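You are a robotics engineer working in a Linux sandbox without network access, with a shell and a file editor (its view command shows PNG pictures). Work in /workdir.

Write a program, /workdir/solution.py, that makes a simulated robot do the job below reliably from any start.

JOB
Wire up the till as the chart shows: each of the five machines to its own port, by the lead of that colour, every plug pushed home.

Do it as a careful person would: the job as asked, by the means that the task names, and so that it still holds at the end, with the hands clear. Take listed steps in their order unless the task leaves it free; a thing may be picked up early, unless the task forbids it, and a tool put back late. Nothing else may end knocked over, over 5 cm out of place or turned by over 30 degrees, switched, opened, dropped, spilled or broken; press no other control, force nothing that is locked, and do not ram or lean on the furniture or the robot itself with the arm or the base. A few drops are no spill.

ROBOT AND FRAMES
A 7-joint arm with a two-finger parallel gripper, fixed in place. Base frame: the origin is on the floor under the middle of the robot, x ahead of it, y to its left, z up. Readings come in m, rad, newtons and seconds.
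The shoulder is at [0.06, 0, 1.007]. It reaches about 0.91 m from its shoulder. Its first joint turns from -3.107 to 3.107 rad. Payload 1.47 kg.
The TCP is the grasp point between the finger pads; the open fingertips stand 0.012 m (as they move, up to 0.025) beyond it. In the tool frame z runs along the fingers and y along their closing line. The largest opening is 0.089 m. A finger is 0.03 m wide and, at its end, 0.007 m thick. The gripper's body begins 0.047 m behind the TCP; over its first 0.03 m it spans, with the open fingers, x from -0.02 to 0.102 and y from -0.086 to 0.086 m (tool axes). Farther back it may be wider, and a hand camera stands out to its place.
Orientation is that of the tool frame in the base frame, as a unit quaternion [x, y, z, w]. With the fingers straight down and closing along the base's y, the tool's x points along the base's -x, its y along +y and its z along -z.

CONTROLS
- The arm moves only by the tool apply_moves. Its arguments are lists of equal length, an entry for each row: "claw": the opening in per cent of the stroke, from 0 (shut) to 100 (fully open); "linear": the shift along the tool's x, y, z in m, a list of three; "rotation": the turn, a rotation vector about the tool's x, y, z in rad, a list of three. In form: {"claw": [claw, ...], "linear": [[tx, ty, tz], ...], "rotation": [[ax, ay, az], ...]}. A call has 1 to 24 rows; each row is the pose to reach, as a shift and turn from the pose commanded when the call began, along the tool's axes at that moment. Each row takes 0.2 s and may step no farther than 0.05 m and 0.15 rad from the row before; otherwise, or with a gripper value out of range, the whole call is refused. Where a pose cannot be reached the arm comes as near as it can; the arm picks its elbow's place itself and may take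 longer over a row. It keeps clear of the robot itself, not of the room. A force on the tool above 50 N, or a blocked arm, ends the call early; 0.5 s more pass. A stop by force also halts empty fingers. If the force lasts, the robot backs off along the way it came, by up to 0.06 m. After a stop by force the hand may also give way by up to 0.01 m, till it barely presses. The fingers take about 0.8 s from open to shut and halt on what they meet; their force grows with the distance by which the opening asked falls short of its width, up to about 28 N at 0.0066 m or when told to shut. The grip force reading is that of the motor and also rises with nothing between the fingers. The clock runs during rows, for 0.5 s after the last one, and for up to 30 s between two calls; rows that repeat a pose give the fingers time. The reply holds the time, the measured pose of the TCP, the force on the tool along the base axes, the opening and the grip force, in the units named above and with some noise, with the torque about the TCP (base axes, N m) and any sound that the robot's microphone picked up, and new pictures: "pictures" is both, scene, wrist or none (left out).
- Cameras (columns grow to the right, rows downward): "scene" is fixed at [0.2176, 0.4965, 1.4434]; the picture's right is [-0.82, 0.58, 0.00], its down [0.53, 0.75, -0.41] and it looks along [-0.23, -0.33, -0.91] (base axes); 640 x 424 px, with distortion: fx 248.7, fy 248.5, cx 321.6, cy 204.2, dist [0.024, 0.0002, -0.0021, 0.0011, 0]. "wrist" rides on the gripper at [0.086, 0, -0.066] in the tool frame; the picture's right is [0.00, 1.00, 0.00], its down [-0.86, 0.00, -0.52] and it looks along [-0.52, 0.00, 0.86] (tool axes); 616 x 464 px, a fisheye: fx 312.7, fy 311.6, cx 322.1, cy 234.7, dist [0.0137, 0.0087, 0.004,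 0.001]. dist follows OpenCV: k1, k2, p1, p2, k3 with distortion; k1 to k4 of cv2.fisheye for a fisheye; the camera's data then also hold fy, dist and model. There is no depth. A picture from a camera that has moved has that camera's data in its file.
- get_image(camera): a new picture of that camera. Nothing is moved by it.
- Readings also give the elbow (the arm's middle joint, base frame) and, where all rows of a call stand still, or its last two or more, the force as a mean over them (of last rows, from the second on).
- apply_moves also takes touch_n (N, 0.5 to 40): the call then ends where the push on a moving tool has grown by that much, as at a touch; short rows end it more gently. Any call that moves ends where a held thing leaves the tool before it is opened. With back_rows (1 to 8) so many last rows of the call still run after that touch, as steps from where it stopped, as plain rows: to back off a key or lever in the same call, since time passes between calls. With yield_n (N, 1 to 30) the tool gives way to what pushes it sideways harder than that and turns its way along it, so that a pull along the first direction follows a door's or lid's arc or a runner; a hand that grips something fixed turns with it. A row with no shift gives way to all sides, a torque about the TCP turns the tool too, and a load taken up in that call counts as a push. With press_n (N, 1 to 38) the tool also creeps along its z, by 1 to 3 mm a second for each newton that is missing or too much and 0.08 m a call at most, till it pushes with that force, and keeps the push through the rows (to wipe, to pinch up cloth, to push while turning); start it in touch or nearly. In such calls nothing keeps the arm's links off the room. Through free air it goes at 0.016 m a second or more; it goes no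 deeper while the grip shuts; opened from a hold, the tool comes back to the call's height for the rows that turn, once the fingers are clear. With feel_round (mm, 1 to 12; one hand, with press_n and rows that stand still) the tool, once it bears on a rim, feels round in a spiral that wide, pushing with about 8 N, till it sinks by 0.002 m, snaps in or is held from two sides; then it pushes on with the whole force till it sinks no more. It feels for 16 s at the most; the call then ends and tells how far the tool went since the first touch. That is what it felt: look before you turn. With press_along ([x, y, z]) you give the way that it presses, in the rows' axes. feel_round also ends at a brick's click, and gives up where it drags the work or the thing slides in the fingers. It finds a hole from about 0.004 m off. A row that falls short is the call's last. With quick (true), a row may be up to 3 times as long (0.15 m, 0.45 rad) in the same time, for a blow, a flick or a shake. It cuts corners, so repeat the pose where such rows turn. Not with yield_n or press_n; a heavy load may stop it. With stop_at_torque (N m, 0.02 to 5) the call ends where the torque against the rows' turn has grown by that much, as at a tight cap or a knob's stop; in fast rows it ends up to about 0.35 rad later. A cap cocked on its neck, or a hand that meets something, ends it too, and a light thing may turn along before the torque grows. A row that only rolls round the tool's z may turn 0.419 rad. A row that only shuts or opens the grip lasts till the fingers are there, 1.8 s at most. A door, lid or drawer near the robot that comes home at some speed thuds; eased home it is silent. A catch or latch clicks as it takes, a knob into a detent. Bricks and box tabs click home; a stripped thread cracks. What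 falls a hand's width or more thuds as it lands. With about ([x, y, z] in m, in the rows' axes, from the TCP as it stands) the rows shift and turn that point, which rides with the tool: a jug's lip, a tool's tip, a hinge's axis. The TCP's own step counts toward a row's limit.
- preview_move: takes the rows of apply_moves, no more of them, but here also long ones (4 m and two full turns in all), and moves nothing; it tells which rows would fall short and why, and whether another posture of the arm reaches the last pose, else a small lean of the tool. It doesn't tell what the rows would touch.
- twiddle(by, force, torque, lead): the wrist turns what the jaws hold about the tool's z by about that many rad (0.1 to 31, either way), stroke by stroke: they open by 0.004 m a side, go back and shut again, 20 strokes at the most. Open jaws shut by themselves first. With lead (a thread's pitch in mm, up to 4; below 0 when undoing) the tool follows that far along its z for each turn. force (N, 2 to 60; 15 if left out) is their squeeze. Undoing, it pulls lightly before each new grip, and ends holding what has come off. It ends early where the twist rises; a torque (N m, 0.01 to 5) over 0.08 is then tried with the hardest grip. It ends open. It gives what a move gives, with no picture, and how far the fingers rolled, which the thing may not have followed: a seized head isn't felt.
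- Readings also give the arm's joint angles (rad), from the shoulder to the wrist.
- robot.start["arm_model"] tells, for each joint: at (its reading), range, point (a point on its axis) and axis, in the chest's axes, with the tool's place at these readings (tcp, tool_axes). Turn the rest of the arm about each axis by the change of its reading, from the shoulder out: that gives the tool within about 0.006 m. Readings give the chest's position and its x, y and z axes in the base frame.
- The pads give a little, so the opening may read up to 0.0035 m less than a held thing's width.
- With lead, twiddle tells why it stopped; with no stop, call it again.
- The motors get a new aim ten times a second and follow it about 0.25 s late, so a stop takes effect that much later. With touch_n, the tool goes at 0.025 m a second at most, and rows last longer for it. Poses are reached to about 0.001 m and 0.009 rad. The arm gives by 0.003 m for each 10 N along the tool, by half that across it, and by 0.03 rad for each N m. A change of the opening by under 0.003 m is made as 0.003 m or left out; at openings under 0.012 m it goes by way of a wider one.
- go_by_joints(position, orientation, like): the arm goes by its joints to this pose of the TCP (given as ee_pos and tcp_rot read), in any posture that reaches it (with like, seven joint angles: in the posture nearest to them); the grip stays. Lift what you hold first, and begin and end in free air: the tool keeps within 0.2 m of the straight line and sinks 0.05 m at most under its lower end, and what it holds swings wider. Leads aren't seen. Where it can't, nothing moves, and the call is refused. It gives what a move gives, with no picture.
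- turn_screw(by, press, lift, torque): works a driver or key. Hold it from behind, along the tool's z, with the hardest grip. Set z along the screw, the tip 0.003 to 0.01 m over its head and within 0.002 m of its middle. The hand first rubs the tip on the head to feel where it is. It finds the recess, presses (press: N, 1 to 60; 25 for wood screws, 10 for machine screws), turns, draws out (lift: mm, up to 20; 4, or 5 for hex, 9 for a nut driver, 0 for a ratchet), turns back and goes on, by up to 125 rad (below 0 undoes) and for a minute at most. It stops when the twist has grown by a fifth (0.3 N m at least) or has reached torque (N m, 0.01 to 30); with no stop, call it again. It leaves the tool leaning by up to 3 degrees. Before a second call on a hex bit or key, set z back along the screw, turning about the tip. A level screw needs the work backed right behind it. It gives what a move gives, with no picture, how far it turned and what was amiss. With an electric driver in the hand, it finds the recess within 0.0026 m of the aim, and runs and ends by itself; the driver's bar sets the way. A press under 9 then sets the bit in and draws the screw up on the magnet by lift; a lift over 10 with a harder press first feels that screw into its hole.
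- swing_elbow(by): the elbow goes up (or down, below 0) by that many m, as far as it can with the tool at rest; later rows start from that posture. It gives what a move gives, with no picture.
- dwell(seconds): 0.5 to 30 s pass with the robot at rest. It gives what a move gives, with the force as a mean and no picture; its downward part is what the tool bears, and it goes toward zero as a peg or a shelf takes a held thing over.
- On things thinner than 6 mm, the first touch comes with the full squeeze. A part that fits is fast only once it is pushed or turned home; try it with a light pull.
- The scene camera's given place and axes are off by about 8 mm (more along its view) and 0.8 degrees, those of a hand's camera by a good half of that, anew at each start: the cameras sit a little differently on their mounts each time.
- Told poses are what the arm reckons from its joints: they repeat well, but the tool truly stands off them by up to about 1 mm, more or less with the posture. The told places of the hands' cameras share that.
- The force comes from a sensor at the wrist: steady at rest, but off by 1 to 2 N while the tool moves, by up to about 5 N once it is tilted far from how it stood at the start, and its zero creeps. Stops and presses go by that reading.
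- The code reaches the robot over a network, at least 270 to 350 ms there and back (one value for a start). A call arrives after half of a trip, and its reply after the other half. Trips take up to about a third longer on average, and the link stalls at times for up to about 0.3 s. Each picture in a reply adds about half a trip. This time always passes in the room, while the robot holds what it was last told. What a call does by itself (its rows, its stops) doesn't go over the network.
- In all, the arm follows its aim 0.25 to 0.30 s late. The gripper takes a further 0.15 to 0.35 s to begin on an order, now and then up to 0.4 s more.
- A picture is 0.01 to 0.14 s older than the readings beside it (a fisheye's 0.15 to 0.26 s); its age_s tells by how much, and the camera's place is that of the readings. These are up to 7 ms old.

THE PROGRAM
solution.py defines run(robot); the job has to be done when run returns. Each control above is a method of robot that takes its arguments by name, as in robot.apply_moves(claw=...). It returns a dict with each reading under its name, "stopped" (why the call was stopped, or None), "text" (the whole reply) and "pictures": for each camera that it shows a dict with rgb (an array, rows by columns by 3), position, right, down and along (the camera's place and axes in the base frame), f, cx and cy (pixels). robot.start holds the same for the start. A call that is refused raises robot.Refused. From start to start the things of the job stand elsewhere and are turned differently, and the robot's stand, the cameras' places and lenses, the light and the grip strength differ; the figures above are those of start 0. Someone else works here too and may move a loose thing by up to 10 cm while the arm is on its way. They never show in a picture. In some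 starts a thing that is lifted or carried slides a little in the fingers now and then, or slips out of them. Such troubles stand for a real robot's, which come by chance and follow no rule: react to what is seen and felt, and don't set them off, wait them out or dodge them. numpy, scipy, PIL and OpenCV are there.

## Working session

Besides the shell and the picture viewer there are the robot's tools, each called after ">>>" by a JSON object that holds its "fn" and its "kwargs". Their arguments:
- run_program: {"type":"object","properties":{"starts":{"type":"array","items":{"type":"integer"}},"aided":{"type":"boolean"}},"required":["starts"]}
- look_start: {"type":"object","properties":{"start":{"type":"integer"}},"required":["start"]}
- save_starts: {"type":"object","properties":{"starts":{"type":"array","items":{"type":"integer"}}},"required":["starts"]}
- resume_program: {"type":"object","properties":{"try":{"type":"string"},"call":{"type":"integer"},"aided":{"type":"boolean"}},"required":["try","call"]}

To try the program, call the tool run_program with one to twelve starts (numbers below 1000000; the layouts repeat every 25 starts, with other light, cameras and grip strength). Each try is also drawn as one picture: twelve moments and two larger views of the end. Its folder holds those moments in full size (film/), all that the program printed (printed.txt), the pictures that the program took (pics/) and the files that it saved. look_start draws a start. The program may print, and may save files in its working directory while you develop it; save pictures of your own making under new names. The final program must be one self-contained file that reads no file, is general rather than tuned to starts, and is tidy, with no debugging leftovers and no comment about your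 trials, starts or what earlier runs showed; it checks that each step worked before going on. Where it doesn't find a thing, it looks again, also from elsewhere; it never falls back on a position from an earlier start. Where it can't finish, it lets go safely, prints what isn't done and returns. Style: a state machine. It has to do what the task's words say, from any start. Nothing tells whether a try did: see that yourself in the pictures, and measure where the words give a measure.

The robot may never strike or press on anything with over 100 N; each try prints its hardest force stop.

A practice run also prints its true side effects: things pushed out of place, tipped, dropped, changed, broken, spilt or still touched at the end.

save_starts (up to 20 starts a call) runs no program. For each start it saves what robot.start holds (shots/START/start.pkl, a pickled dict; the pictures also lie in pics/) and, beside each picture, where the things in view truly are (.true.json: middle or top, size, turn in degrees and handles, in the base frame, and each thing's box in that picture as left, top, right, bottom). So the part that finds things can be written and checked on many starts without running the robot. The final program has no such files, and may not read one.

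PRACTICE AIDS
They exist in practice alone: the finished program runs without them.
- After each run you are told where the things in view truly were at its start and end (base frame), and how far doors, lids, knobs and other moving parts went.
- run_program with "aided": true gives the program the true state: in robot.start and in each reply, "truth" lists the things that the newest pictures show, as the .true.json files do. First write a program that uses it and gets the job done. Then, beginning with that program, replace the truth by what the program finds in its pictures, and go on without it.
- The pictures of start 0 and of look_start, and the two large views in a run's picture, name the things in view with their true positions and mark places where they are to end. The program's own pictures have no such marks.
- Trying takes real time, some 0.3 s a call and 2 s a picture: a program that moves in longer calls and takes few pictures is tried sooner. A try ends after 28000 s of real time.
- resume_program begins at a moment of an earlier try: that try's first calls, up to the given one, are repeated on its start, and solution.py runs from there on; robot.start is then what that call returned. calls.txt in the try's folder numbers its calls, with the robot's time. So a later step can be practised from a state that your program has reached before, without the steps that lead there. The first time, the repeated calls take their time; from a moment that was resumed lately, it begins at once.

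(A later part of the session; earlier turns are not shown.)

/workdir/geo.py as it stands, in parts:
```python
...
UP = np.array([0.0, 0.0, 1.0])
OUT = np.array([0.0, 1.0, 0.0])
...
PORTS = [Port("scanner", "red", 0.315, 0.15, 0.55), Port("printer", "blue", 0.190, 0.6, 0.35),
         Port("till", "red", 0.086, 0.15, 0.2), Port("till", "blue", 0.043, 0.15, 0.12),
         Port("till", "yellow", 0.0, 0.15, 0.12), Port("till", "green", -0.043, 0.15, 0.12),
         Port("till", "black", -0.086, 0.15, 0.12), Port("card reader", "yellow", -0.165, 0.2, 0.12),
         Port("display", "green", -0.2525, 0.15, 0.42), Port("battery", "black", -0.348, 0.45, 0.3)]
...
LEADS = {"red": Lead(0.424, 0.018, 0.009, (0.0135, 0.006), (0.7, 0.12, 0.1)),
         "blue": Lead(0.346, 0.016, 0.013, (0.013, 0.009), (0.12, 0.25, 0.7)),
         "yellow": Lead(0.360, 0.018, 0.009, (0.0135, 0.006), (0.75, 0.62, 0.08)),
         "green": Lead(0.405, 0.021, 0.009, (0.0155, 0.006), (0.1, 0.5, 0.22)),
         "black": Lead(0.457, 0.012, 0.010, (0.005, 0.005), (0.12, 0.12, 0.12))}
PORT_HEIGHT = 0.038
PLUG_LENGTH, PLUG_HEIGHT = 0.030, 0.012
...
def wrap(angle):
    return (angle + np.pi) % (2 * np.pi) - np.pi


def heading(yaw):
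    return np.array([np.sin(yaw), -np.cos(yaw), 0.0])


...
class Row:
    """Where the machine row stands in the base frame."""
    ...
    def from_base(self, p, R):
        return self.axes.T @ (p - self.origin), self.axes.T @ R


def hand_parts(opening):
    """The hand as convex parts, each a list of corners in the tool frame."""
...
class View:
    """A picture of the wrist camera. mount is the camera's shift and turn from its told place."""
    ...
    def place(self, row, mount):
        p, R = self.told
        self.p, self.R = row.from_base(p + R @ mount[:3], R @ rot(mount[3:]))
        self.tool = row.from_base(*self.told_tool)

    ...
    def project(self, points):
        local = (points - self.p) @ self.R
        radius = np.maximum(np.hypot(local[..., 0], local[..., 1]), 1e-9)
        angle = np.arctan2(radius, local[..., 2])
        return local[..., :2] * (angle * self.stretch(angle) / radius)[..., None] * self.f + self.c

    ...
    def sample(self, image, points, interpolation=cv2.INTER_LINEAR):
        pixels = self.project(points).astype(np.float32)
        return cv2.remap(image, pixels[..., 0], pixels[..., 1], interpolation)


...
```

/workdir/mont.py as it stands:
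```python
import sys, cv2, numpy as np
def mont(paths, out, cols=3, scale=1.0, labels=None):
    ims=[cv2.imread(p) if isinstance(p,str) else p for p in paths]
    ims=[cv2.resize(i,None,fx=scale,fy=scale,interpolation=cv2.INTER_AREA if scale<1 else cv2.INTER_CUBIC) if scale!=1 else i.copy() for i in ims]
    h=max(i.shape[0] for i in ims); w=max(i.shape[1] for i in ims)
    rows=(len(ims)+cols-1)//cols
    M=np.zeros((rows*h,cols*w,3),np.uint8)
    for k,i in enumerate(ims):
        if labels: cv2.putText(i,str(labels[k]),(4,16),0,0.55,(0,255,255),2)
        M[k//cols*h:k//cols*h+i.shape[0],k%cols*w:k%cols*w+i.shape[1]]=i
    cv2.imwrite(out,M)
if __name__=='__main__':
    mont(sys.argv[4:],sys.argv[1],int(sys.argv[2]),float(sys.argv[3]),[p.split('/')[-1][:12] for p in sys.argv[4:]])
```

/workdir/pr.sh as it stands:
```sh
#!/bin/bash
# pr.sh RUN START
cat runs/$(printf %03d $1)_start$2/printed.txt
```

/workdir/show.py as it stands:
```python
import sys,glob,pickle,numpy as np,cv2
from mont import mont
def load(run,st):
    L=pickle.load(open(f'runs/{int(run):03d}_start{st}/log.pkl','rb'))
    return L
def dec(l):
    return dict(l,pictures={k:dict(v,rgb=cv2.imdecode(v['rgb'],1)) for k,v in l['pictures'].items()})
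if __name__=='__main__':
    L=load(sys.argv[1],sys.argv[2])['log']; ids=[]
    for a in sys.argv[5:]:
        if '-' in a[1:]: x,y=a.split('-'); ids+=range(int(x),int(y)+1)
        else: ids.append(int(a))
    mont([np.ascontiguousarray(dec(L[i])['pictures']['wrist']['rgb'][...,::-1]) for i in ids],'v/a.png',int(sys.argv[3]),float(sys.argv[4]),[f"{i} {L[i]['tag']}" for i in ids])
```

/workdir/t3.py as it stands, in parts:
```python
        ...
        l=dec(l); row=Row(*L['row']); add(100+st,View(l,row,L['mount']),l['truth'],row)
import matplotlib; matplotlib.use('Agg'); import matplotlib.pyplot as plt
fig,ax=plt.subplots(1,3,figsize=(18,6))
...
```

View /workdir/v/a.png

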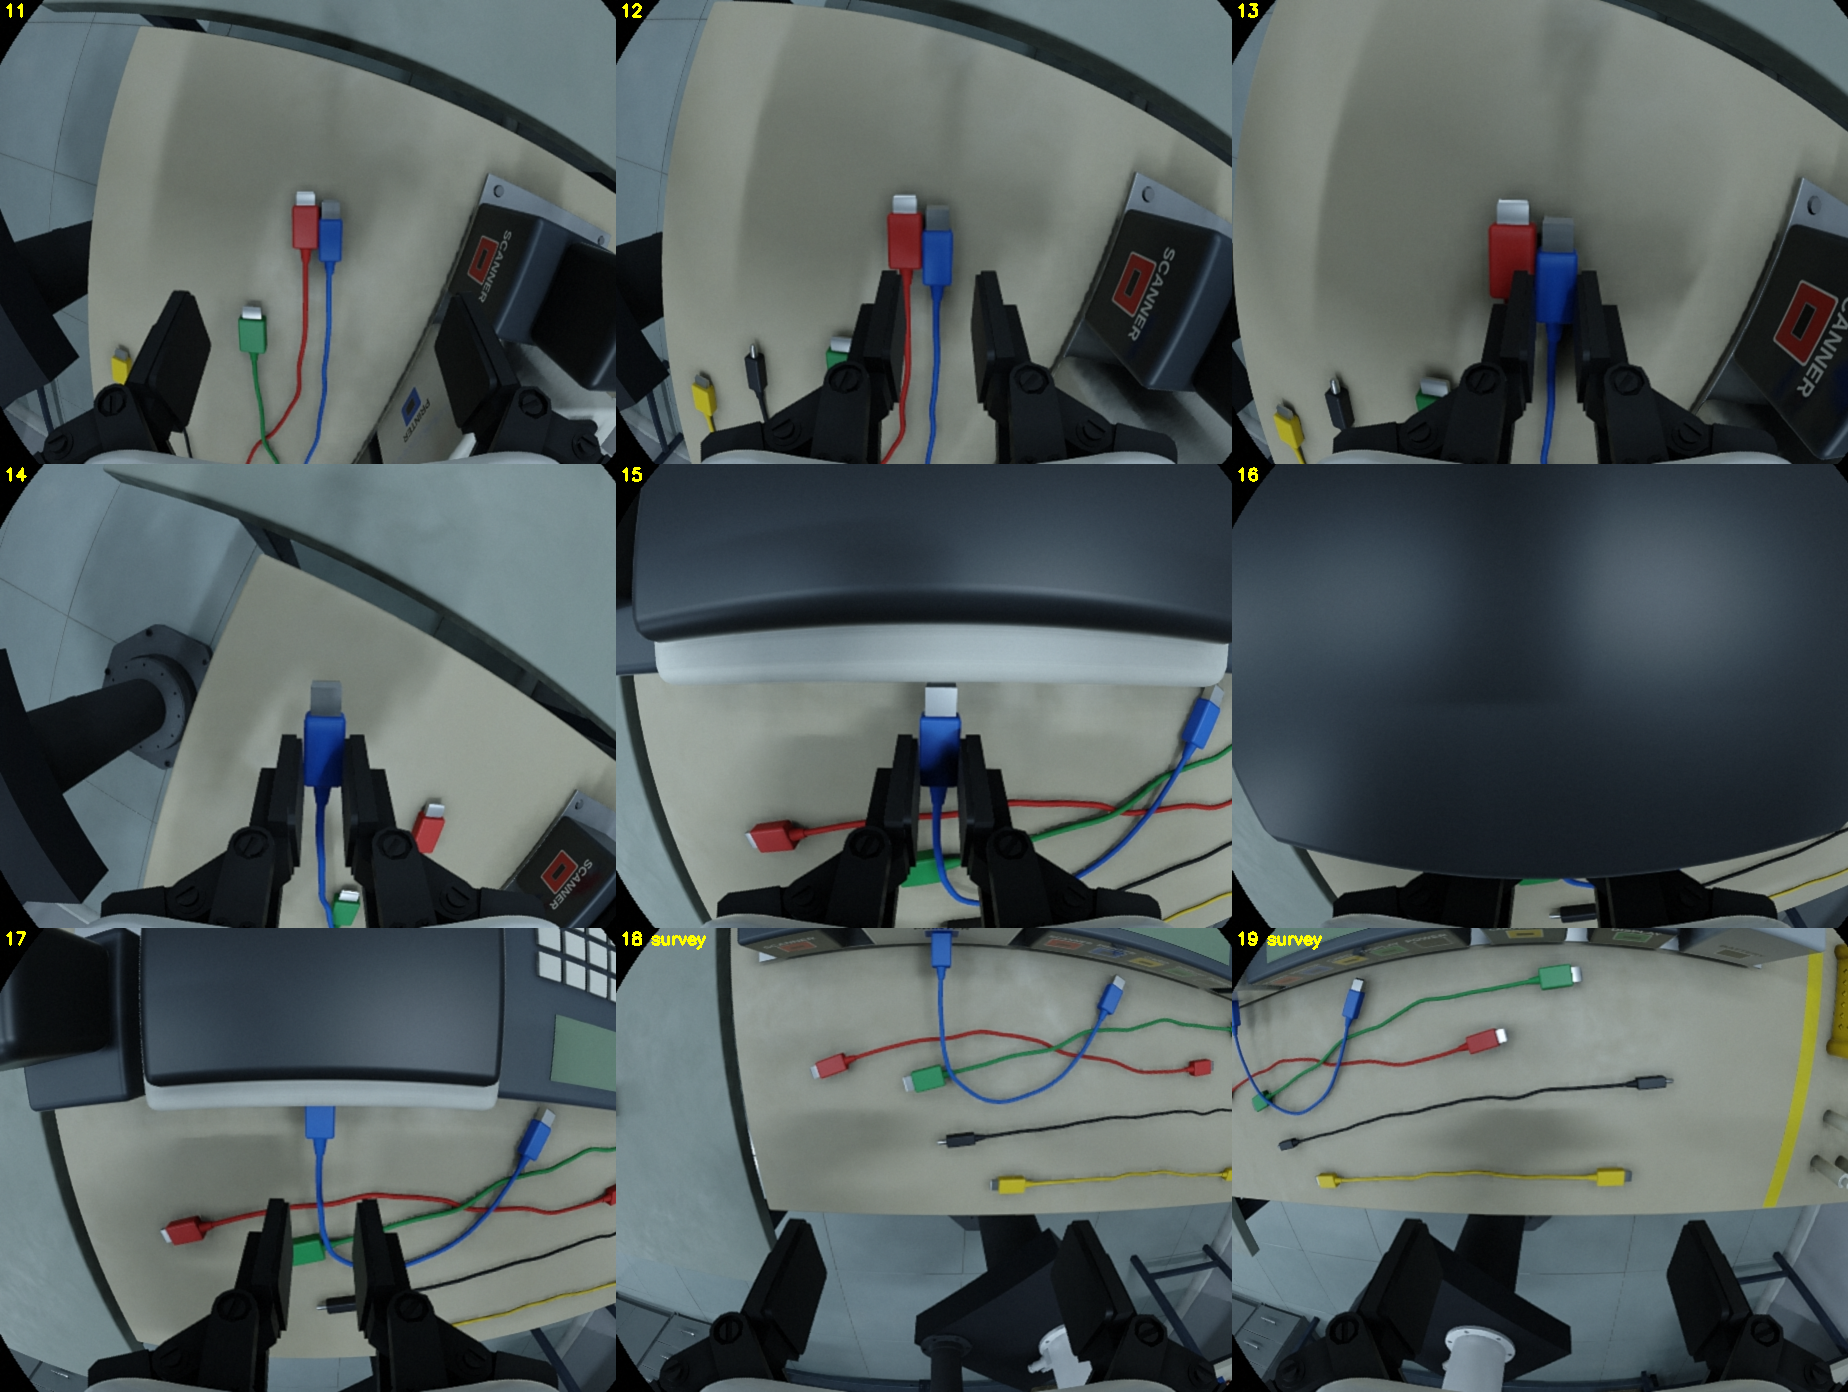

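```bash
cd /workdir && python - <<'E'
s=open('t3.py').read(); s=s[:s.index('import matplotlib')]+'''
pickle.dump(out,open('cols.pkl','wb'))
im=np.full((600,1500,3),255,np.uint8)
B={'red':(0,0,255),'blue':(255,0,0),'green':(0,160,0),'yellow':(0,190,230),'black':(0,0,0)}
def pan(k,x,y,xr,yr): return (int(k*500+(x-xr[0])/(xr[1]-xr[0])*480+10),int(590-(y-yr[0])/(yr[1]-yr[0])*580))
RG=[((-2,2),(-2.5,2)),((-2,0.6),(0,2.5)),((0.8,1.3),(0.6,1.2))]
for k,(xr,yr) in enumerate(RG):
    st=0.5 if k<2 else 0.1
    for x in np.arange(xr[0],xr[1]+1e-6,st): cv2.line(im,pan(k,x,yr[0],xr,yr),pan(k,x,yr[1],xr,yr),(220,)*3); cv2.putText(im,'%.1f'%x,pan(k,x,yr[0],xr,yr),0,0.4,(0,0,0))
    for y in np.arange(yr[0],yr[1]+1e-6,st): cv2.line(im,pan(k,xr[0],y,xr,yr),pan(k,xr[1],y,xr,yr),(220,)*3); cv2.putText(im,'%.1f'%y,pan(k,xr[0],y,xr,yr),0,0.4,(0,0,0))
for st,c,t,p in out:
    l=np.log((p+8)/(t+8))
    for k,(x,y) in enumerate(((l[0]-l[1],l[2]-l[1]),(l.max(),l.max()-l.min()),(t[0]/t[1],t[2]/t[1]))): cv2.circle(im,pan(k,x,y,*RG[k]),2,B[c],-1)
cv2.imwrite('v/a.png',im)
'''
open('t3.py','w').write(s)
E
python t3.py
```

```text
(no output)
```

View /workdir/v/a.png

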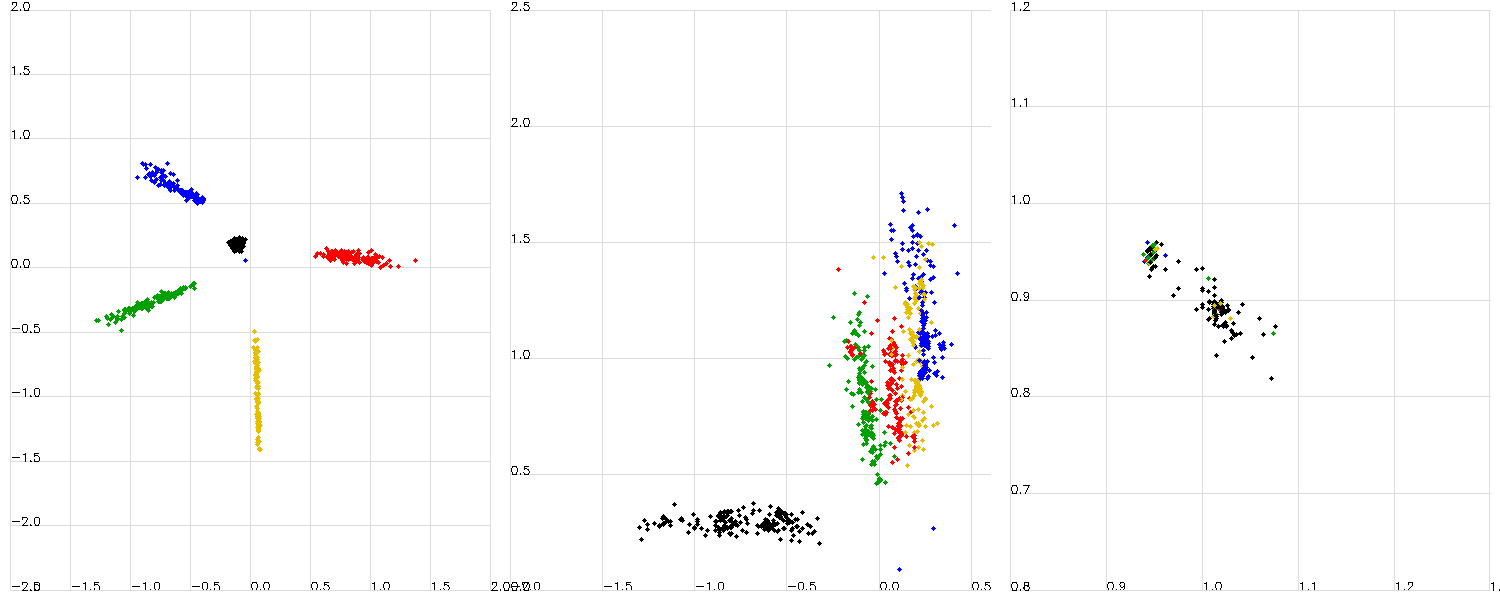

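```bash
cd /workdir && cat > see.py <<'E'

# ---------------------------------------------------------------- finding plugs and cables

CELL = 0.001
CORNER = np.array([-0.52, -0.03])
GRID = np.stack(np.meshgrid(CORNER[0] + CELL * np.arange(1000), CORNER[1] + CELL * np.arange(380), [0.0], indexing="ij"), -1)[:, :, 0]
TABLE, UNSEEN = "table", "unseen"
CODES = {name: code for code, name in enumerate([UNSEEN, TABLE, *LEADS])}
# Each paint's direction in log(red / green) and log(blue / green), counted from the table's colour, and its least strength.
HUES = {"red": ((0.995, 0.1), 0.27), "blue": ((-0.7, 0.715), 0.45), "yellow": ((0.05, -1.0), 0.27), "green": ((-0.96, -0.29), 0.25)}
Plug = namedtuple("Plug", "colour place yaw width score")


def cell_of(place):
    return np.clip(np.rint((place[..., :2] - CORNER) / CELL).astype(int), 0, np.array(GRID.shape[:2]) - 1)


def disc(radius):
    return cv2.getStructuringElement(cv2.MORPH_ELLIPSE, (2 * radius + 1,) * 2)


def unhidden(view):
    """The part of the picture that the hand leaves free."""
    free = np.zeros(view.rgb.shape[:2], np.uint8)
    cv2.circle(free, np.rint(view.c).astype(int).tolist(), int(1.05 * view.f[0]), 1, -1)
    p, R = view.tool
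    for part in hand_parts(view.opening)[4:]:
        cv2.fillConvexPoly(free, cv2.convexHull(np.rint(view.project(p + part @ R.T)).astype(np.int32)), 0)
    free[-20:] = 0
    return cv2.erode(free, disc(4), borderValue=0)


class Map:
    """What a view shows at a level above the table, cell by cell: a lead's colour, the table, or nothing."""

    def __init__(self, view, level=PLUG_HEIGHT / 2):
        self.eye, self.level = view.p, level
        points = GRID + level * UP
        s, d = GRID[..., 0], GRID[..., 1]
        seen = (view.sample(unhidden(view), points, cv2.INTER_NEAREST) > 0) & (d > 0.005)
        seen &= np.linalg.norm(points - view.p, axis=2) < 1.9 * (view.p[2] - level)
        light = np.log(cv2.GaussianBlur(view.sample(view.rgb, points).astype(np.float32), (0, 0), 0.6) + 8)
        light -= np.median(light[seen & (abs(s) < 0.4) & (d < 0.28)], axis=0)
        tint = light[..., (0, 2)] - light[..., 1:2]
        bright = np.where(seen, light.mean(2), 0)
        around = cv2.medianBlur(np.clip(128 + 100 * bright, 0, 255).astype(np.uint8), 45) / 100 - 1.28
        self.codes = np.full(seen.shape, CODES[TABLE], np.uint8)
        for colour, (hue, least) in HUES.items():
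            self.codes[tint @ hue > np.maximum(least, 0.88 * np.linalg.norm(tint, axis=2))] = CODES[colour]
        plain = cv2.erode((self.codes == CODES[TABLE]).astype(np.uint8), disc(2)) > 0
        black = plain & (around - bright > 0.15) & (around - bright + tint @ (-1.2, 1.8) > 0.62)
        self.codes[black] = CODES["black"]
        bare = seen & (np.linalg.norm(tint, axis=2) < 0.08) & (bright > -0.6)
        _, parts, stats, _ = cv2.connectedComponentsWithStats(cv2.morphologyEx(bare.astype(np.uint8), cv2.MORPH_OPEN, disc(4)))
        top = np.isin(parts, np.unique(parts[(parts > 0) & (abs(s) < 0.39) & (d < 0.29)]))
        hull = cv2.convexHull(np.argwhere(top | (abs(s) < 0.39) & (d < 0.28))[:, ::-1].astype(np.int32))
        self.codes[~seen | (cv2.fillConvexPoly(np.zeros(seen.shape, np.uint8), hull, 1) == 0)] = CODES[UNSEEN]

    def at(self, places):
        cells = cell_of(places)
        return self.codes[cells[..., 0], cells[..., 1]]

    def shadow_of(self, points):
        """Where points above or below the level show on it."""
        return self.eye + (points - self.eye) * ((self.level - self.eye[2]) / (points[:, 2] - self.eye[2]))[:, None]

    def evidence(self, colour):
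        return (self.codes == CODES[colour]).astype(np.float32) - (self.codes == CODES[TABLE])

    def fit_plug(self, colour, guess, yaws, width, reach=12):
        """The plug whose outline best fits the colour near a guess."""
        half, size = 40, 81
        i, j = cell_of(guess)
        patch = np.pad(self.evidence(colour), half + reach)[i:i + size + 2 * reach, j:j + size + 2 * reach]
        middle = GRID[i, j] + self.level * UP

        def outline(yaw, back, front, across, high):
            corners = [heading(yaw) * a + heading(yaw + np.pi / 2) * b + UP * c
                       for a in (back, front) for b in (-across / 2, across / 2) for c in (-high / 2, high / 2)]
            cells = (self.shadow_of(middle + corners) - middle)[:, 1::-1] / CELL + half
            fine = cv2.fillConvexPoly(np.zeros((4 * size, 4 * size), np.float32), cv2.convexHull(np.rint(4 * cells + 1.5).astype(np.int32)), 1.0)
            return cv2.resize(fine, (size, size), interpolation=cv2.INTER_AREA)

        best = Plug(colour, middle, 0.0, width, -1.0)
        for yaw in yaws:
            body = outline(yaw, -PLUG_LENGTH / 2, PLUG_LENGTH / 2, width, PLUG_HEIGHT - 0.002)
            tail = outline(yaw, -0.03, -0.019, 0.002, 0.002)
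            rim = cv2.dilate(body, disc(4)) * (1 - body) * (1 - outline(yaw, -0.03, 0.0, 0.009, 0.006))
            weight = 0.85 * (body - rim) / (body.sum() + rim.sum()) + 0.15 * tail / tail.sum()
            scores = cv2.matchTemplate(patch, weight, cv2.TM_CCORR)
            if scores.max() > best.score:
                shift = np.array(np.unravel_index(scores.argmax(), scores.shape)) - reach
                best = Plug(colour, middle + np.r_[shift * CELL, 0], yaw, width, scores.max())
        return best

    def plugs(self, colour):
        """The plugs of a colour that lie at the level, the best fit first."""
        mask = cv2.morphologyEx((self.codes == CODES[colour]).astype(np.uint8), cv2.MORPH_CLOSE, disc(2))
        _, _, stats, centres = cv2.connectedComponentsWithStats(cv2.morphologyEx(mask, cv2.MORPH_OPEN, disc(4)))
        found = []
        for stat, centre in zip(stats[1:], centres[1:]):
            if 100 < stat[4] < 1500:
                rough = self.fit_plug(colour, CORNER + centre[::-1] * CELL, np.arange(-np.pi, np.pi, np.pi / 12), LEADS[colour].width)
                found.append(self.fit_plug(colour, rough.place, rough.yaw + np.arange(-0.21, 0.22, 0.03), rough.width, 3))
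        return sorted(found, key=lambda plug: -plug.score)

E
cat > t4.py <<'E'
import sys,time
exec(open('geo.py').read()); exec(open('see.py').read())
from show import load,dec
from mont import mont
PAL=np.array([(60,60,60),(200,200,200),(0,0,255),(255,0,0),(0,220,255),(0,160,0),(0,0,0)],np.uint8)
def draw(m,plugs=(),T=()):
    im=PAL[m.codes].transpose(1,0,2)[:,::-1].copy()
    def px(p): c=(p[:2]-CORNER)/CELL; return (int(999-c[0]),int(c[1]))
    for p in plugs: cv2.arrowedLine(im,px(p.place),px(p.place+heading(p.yaw)*0.03),(255,0,255),1); cv2.putText(im,'%.2f'%p.score,px(p.place+OUT*0.03),0,0.45,(128,0,128))
    return im
def truth(l,row):
    return [(t['name'][:-5],row.from_base(np.array(t['centre']),np.eye(3))[0],wrap(np.radians(t['yaw']+90)-row.yaw),t) for t in l['truth'] if t['name'].endswith(' plug')]
if __name__=='__main__':
    L=load(sys.argv[1],sys.argv[2]); ims=[]
    for i in map(int,sys.argv[3:]):
        l=dec(L['log'][i]); row=Row(*L['row']); v=View(l,row,L['mount']); t0=time.time(); m=Map(v); t1=time.time()
        P=[p for c in LEADS for p in m.plugs(c)]; print(i,round(t1-t0,2),round(time.time()-t1,2))
        ims.append(draw(m,P))
        for p in P:
            T=sorted(truth(l,row),key=lambda t:np.linalg.norm(t[1][:2]-p.place[:2])+(t[0]!=p.colour))[0]
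            print('  ',p.colour,(p.place*1000).round(),round(p.score,2),'err',((p.place-T[1])*1000).round(1),np.degrees(wrap(p.yaw-T[2])).round())
    mont(ims,'v/a.png',2,1.0)
E
python t4.py 10 15 5 6 11 12 18 19 47 48
```

```text
5 0.14 0.26
   red [-115.   94.    6.] 0.93 err [1.6 0.4 0. ] -1.0
   blue [-40.  33.   6.] 0.81 err [6.  1.6 0. ] 1.0
   yellow [-251.  238.    6.] 0.93 err [-0.8 -0.7  0. ] -2.0
   yellow [110. 249.   6.] 0.92 err [1.  0.7 0. ] 1.0
   green [-189.   34.    6.] 0.95 err [ 1.2 -0.3  0. ] 1.0
   green [203. 132.   6.] 0.93 err [2.1 1.1 0. ] -1.0
   black [-285.  133.    6.] 0.87 err [-0.1 -0.3  0. ] -2.0
   black [160. 193.   6.] 0.75 err [-8.4 -3.   0. ] -175.0
6 0.1 0.26
   red [290. 108.   6.] 0.94 err [ 0.  -0.2  0. ] -0.0
   red [-118.   93.    6.] 0.94 err [-1.4 -0.6  0. ] -1.0
   blue [-44.  31.   6.] 0.91 err [ 2.  -0.4  0. ] 1.0
   blue [295.  63.   6.] 0.89 err [-3.4  0.   0. ] -2.0
   yellow [109. 248.   6.] 0.92 err [-0.  -0.3  0. ] -0.0
   yellow [-241.  238.    6.] 0.42 err [ 9.2 -0.7  0. ] -5.0
   green [201. 131.   6.] 0.94 err [0.1 0.1 0. ] 1.0
   black [169. 195.   6.] 0.87 err [ 0.6 -1.   0. ] 2.0
11 0.11 0.1
   red [295. 116.   6.] 0.86 err [ 0.1 -0.   0. ] -0.0
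   blue [291.  96.   6.] 0.83 err [-1.8 -0.9  0. ] -2.0
   green [200. 131.   6.] 0.88 err [-0.9  0.1  0. ] -1.0
12 0.1 0.13
   red [295. 115.   6.] 0.71 err [ 0.1 -1.   0. ] 1.0
   blue [291.  96.   6.] 0.84 err [-1.8 -0.9  0. ] -2.0
   yellow [103. 252.   6.] 0.29 err [-6.   3.7  0. ] 150.0
   black [171. 196.   6.] 0.73 err [2.6 0.  0. ] -5.0
18 0.11 0.26
   red [297. 116.   6.] 0.93 err [ 0.7 -0.   0. ] 2.0
   red [-121.   94.    6.] 0.93 err [ 0.6 -0.3  0. ] -2.0
   blue [21. 40.  6.] 0.88 err [ 1.2  2.3 -1. ] 1.0
   blue [190.  20.   6.] 0.65 err [  0.5   6.5 -32. ] 0.0
   yellow [109. 249.   6.] 0.92 err [-0.   0.7  0. ] -0.0
   yellow [-241.  238.    6.] 0.43 err [ 9.2 -0.7  0. ] -5.0
   green [202. 132.   6.] 0.85 err [0.4 0.4 0. ] 1.0
   black [169. 195.   6.] 0.86 err [ 0.6 -1.   0. ] 0.0
19 0.12 0.29
   red [-120.   94.    6.] 0.92 err [ 1.6 -0.3  0. ] 1.0
   blue [22. 40.  6.] 0.87 err [ 2.2  2.3 -1. ] 1.0
   yellow [-251.  238.    6.] 0.94 err [-0.8 -0.7  0. ] -2.0
   yellow [110. 249.   6.] 0.93 err [1.  0.7 0. ] 1.0
   green [-189.   34.    6.] 0.95 err [ 1.2 -0.3  0. ] -1.0
   green [203. 133.   6.] 0.75 err [1.4 1.4 0. ] -2.0
   green [200. 132.   6.] 0.68 err [-1.6  0.4  0. ] -2.0
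   black [169. 196.   6.] 0.88 err [0.6 0.  0. ] 2.0
   black [-285.  132.    6.] 0.88 err [-0.1 -1.3  0. ] 0.0
47 0.11 0.26
   red [-122.  103.    6.] 0.91 err [ 1.  -1.2  0. ] -1.0
   blue [72. 12.  6.] 0.65 err [ 28.9  -3.7 -33. ] 0.0
   yellow [-251.  238.    6.] 0.94 err [-0.8 -0.7  0. ] -2.0
   yellow [109. 248.   6.] 0.92 err [-0.  -0.3  0. ] 1.0
   green [-260.   16.    6.] 0.58 err [ -6.1   0.1 -33. ] 2.0
   green [-25.  16.   6.] 0.58 err [ 18.8  -0.5 -33. ] -3.0
   black [-284.  133.    6.] 0.88 err [ 0.9 -0.3  0. ] -2.0
   black [170. 196.   6.] 0.87 err [1.6 0.  0. ] 2.0
48 0.14 0.26
   red [-123.  103.    6.] 0.94 err [-0.  -1.2  0. ] -1.0
   red [297. 115.   6.] 0.93 err [-0.  -0.3  0. ] -1.0
   blue [25. 18.  6.] 0.66 err [-18.1   2.3 -33. ] -2.0
   blue [190.  20.   6.] 0.65 err [  0.5   6.5 -32. ] 0.0
   yellow [109. 248.   6.] 0.91 err [-0.  -0.3  0. ] 1.0
   yellow [-244.  238.    6.] 0.42 err [ 6.2 -0.7  0. ] -5.0
   green [-70.  11.   6.] 0.57 err [-26.2  -5.5 -33. ] 7.0
   black [169. 195.   6.] 0.87 err [ 0.6 -1.   0. ] 0.0
```

View /workdir/v/a.png

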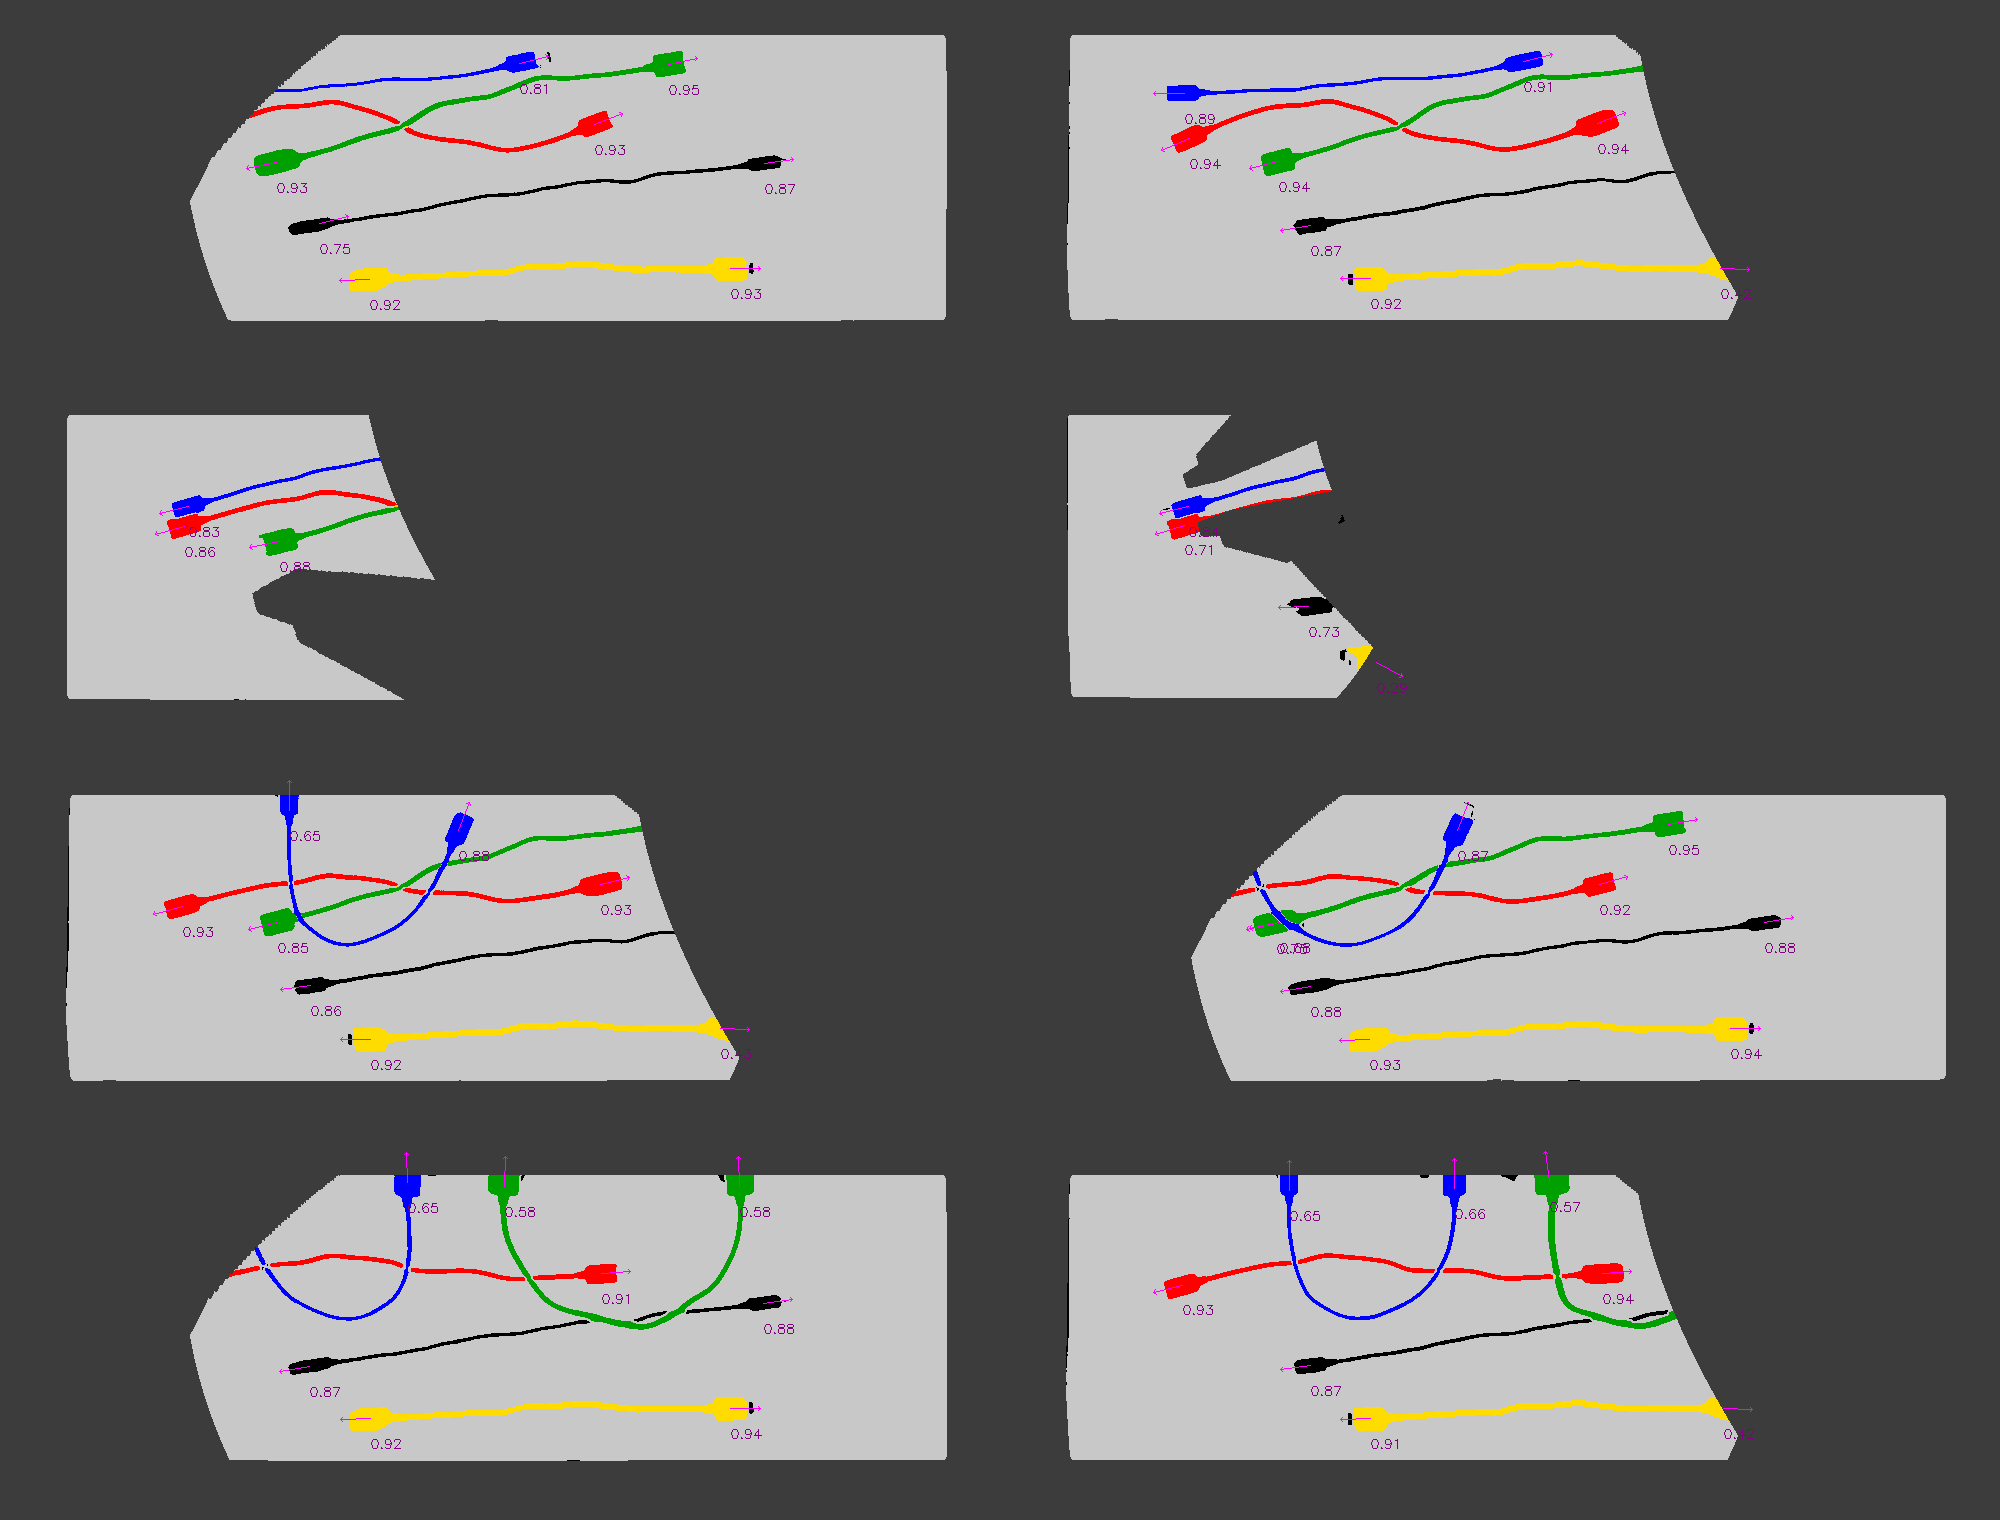

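```bash
cd /workdir && python - <<'E'
s=open('see.py').read()
s=s.replace('tail = outline(yaw, -0.03, -0.019, 0.002, 0.002)','tail = outline(yaw, -0.038, -0.019, 0.002, 0.002)')
s=s.rstrip()+'''

    def seat_gap(self, port):
        """How far the plug in a port stands out from home, or None if there is no plug. For a map at the ports' level."""
        i, j = cell_of(np.array([port.s, 0.0]))
        widths = (self.codes[i - 18:i + 19, j:j + 60] == CODES[port.colour]).sum(0)
        body, cable = np.median(widths[17:27]), min(np.median(widths[52:]), 6)
        if body < 0.75 * LEADS[port.colour].width / CELL:
            return None
        wide = np.clip((widths[22:52] - cable) / (body - cable) * 3 - 1.5, 0, 1)
        return (21.5 + wide.sum()) * CELL - PLUG_LENGTH

'''
open('see.py','w').write(s)
E
cat > t5.py <<'E'
from t4 import *
for st in (15,22):
    L=load(10,st); row=Row(*L['row']); G={}
    for i,l in enumerate(L['log']):
        if l['tag']!='survey': continue
        l=dec(l); v=View(l,row,L['mount']); m=Map(v,PORT_HEIGHT); T=truth(l,row)
        for k,port in enumerate(PORTS):
            if abs(port.s-v.p[0])>0.21: continue
            t=[t for t in T if t[0]==port.colour and abs(t[1][0]-port.s)<0.01 and t[1][2]>0.03]
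            g=m.seat_gap(port)
            if t or g is not None: G.setdefault(k,[]).append((None if g is None else round(g*1000,1)) if t else 'FALSE')
    for k in sorted(G): print(st,k,PORTS[k].colour,*G[k])
cv2.imwrite('v/a.png',np.concatenate([draw(Map(View(dec(l),row,L['mount']),PORT_HEIGHT)) for l in L['log'][-2:]]))
E
python t5.py; ./pr.sh 10 15 | grep cal; ./pr.sh 10 15 | sed -n '/^#64 /,/^#71/p' | cut -c1-200;  grep table runs/009_start22/printed.txt
```

```text
15 0 red 0.3 0.1 0.3 0.1 0.2 0.3
15 1 blue 0.3 0.5 0.1 0.0 0.0 0.0 0.0 0.0 0.0 0.1 -0.3
15 2 red 0.1 -0.1 0.1 0.2 -0.1
15 3 blue 1.4 1.3 1.3 1.3 1.4 1.4 1.1 1.3 1.3 1.3
15 4 yellow 1.2 0.4
15 5 green 0.2 0.4 0.2 0.2 0.8 0.2 0.9
15 6 black 1.0 0.5 0.7
15 7 yellow 0.7 0.9
15 8 green 0.3 0.3 0.6 0.4 0.4 0.9 0.6 0.4
15 9 black -0.7 0.0 -0.3 -0.8
22 0 red 0.3 0.5 0.6 0.4
22 2 red 0.3 0.9 0.6
22 4 yellow 1.1 0.4
22 5 green 0.3 0.0 0.0 0.3 0.5 0.2 0.6
22 6 black -0.3 0.5 -0.2 -0.3 -0.4
22 7 yellow 0.5 0.7
22 8 green 0.2 0.6 0.2 0.5 0.7 0.6 0.5 0.6
22 9 black -0.6 -0.5 0.0 -0.5 -0.7 -0.2
cal [0.43437447 0.45654997 0.74086658] 0.7865190333760996 [ 0.00044465  0.00121353  0.00327702 -0.01025447 -0.00290458 -0.00566437]
cal [0.43463962 0.45666275 0.74000017] 0.7859708228930271 [ 0.00021972  0.00060121  0.00384561 -0.01095375 -0.00230604 -0.00541859]
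#64  t128 [43.3, 33.1, 59.9] [-0.0, 0.12, 0.0] F [-0.2, 1.2, 2.0] w15.9 q3 -1.8 q4 1.9 q5 -1.3 q6 1.2 q7 0.9 touch_n=3 STOP stopped in row 6: touch
rel [ 0.3 10.2  0.4]
#65 press t146 [42.9, 25.7, 59.8] [-0.01, 0.09, 0.01] F [-0.2, 8.2, 0.3] w15.9 q3 -1.7 q4 1.8 q5 -1.3 q6 1.3 q7 0.9 press_n=22 feel_round=4 
       out of reach, approached as far as the arm can: row 3 (row 3: joint 1 at its end (1 is at the shoulder); short by 0.0 m and 0.0 rad)
       the tool went since the first touch: [0.0034, 0.0034, -0.0004]
rel [-0.1  2.8  0.3]
#66 press t147 [42.8, 24.7, 59.9] [-0.01, 0.08, 0.01] F [-2.4, 21.1, 0.5] w15.9 q3 -1.7 q4 1.8 q5 -1.4 q6 1.3 q7 0.9 press_n=32 
       out of reach, approached as far as the arm can: row 1 (row 1: joint 1 at its end (1 is at the shoulder); short by 0.0 m and 0.0 rad)
rel [-0.2  1.8  0.4]
#67 pic24 
#68  t149 [42.7, 22.8, 59.7] [-0.01, 0.09, 0.01] F [-0.7, 9.5, -3.3] w15.9 q3 -1.6 q4 1.8 q5 -1.5 q6 1.4 q7 0.9  
#69  t150 [42.6, 22.9, 59.6] [-0.01, 0.1, 0.01] F [0.5, 6.0, -4.3] w15.9 q3 -1.6 q4 1.8 q5 -1.5 q6 1.4 q7 0.9  
rel [-0.4  0.   0.1]
#70 set_fingers t153 [42.6, 22.9, 59.6] [-0.01, 0.1, 0.01] F [-0.1, 0.4, -0.2] w24.0 q3 -1.6 q4 1.8 q5 -1.5 q6 1.4 q7 0.9  
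#71  t155 [41.8, 50.9, 122.5] [-0.01, 0.11, 0.01] F [-0.1, -0.1, -0.2] w24.0 q3 -1.5 q4 1.9 q5 -1.4 q6 1.5 q7 1.0  
table 0.7395999999999999
table 0.7395999999999999
```

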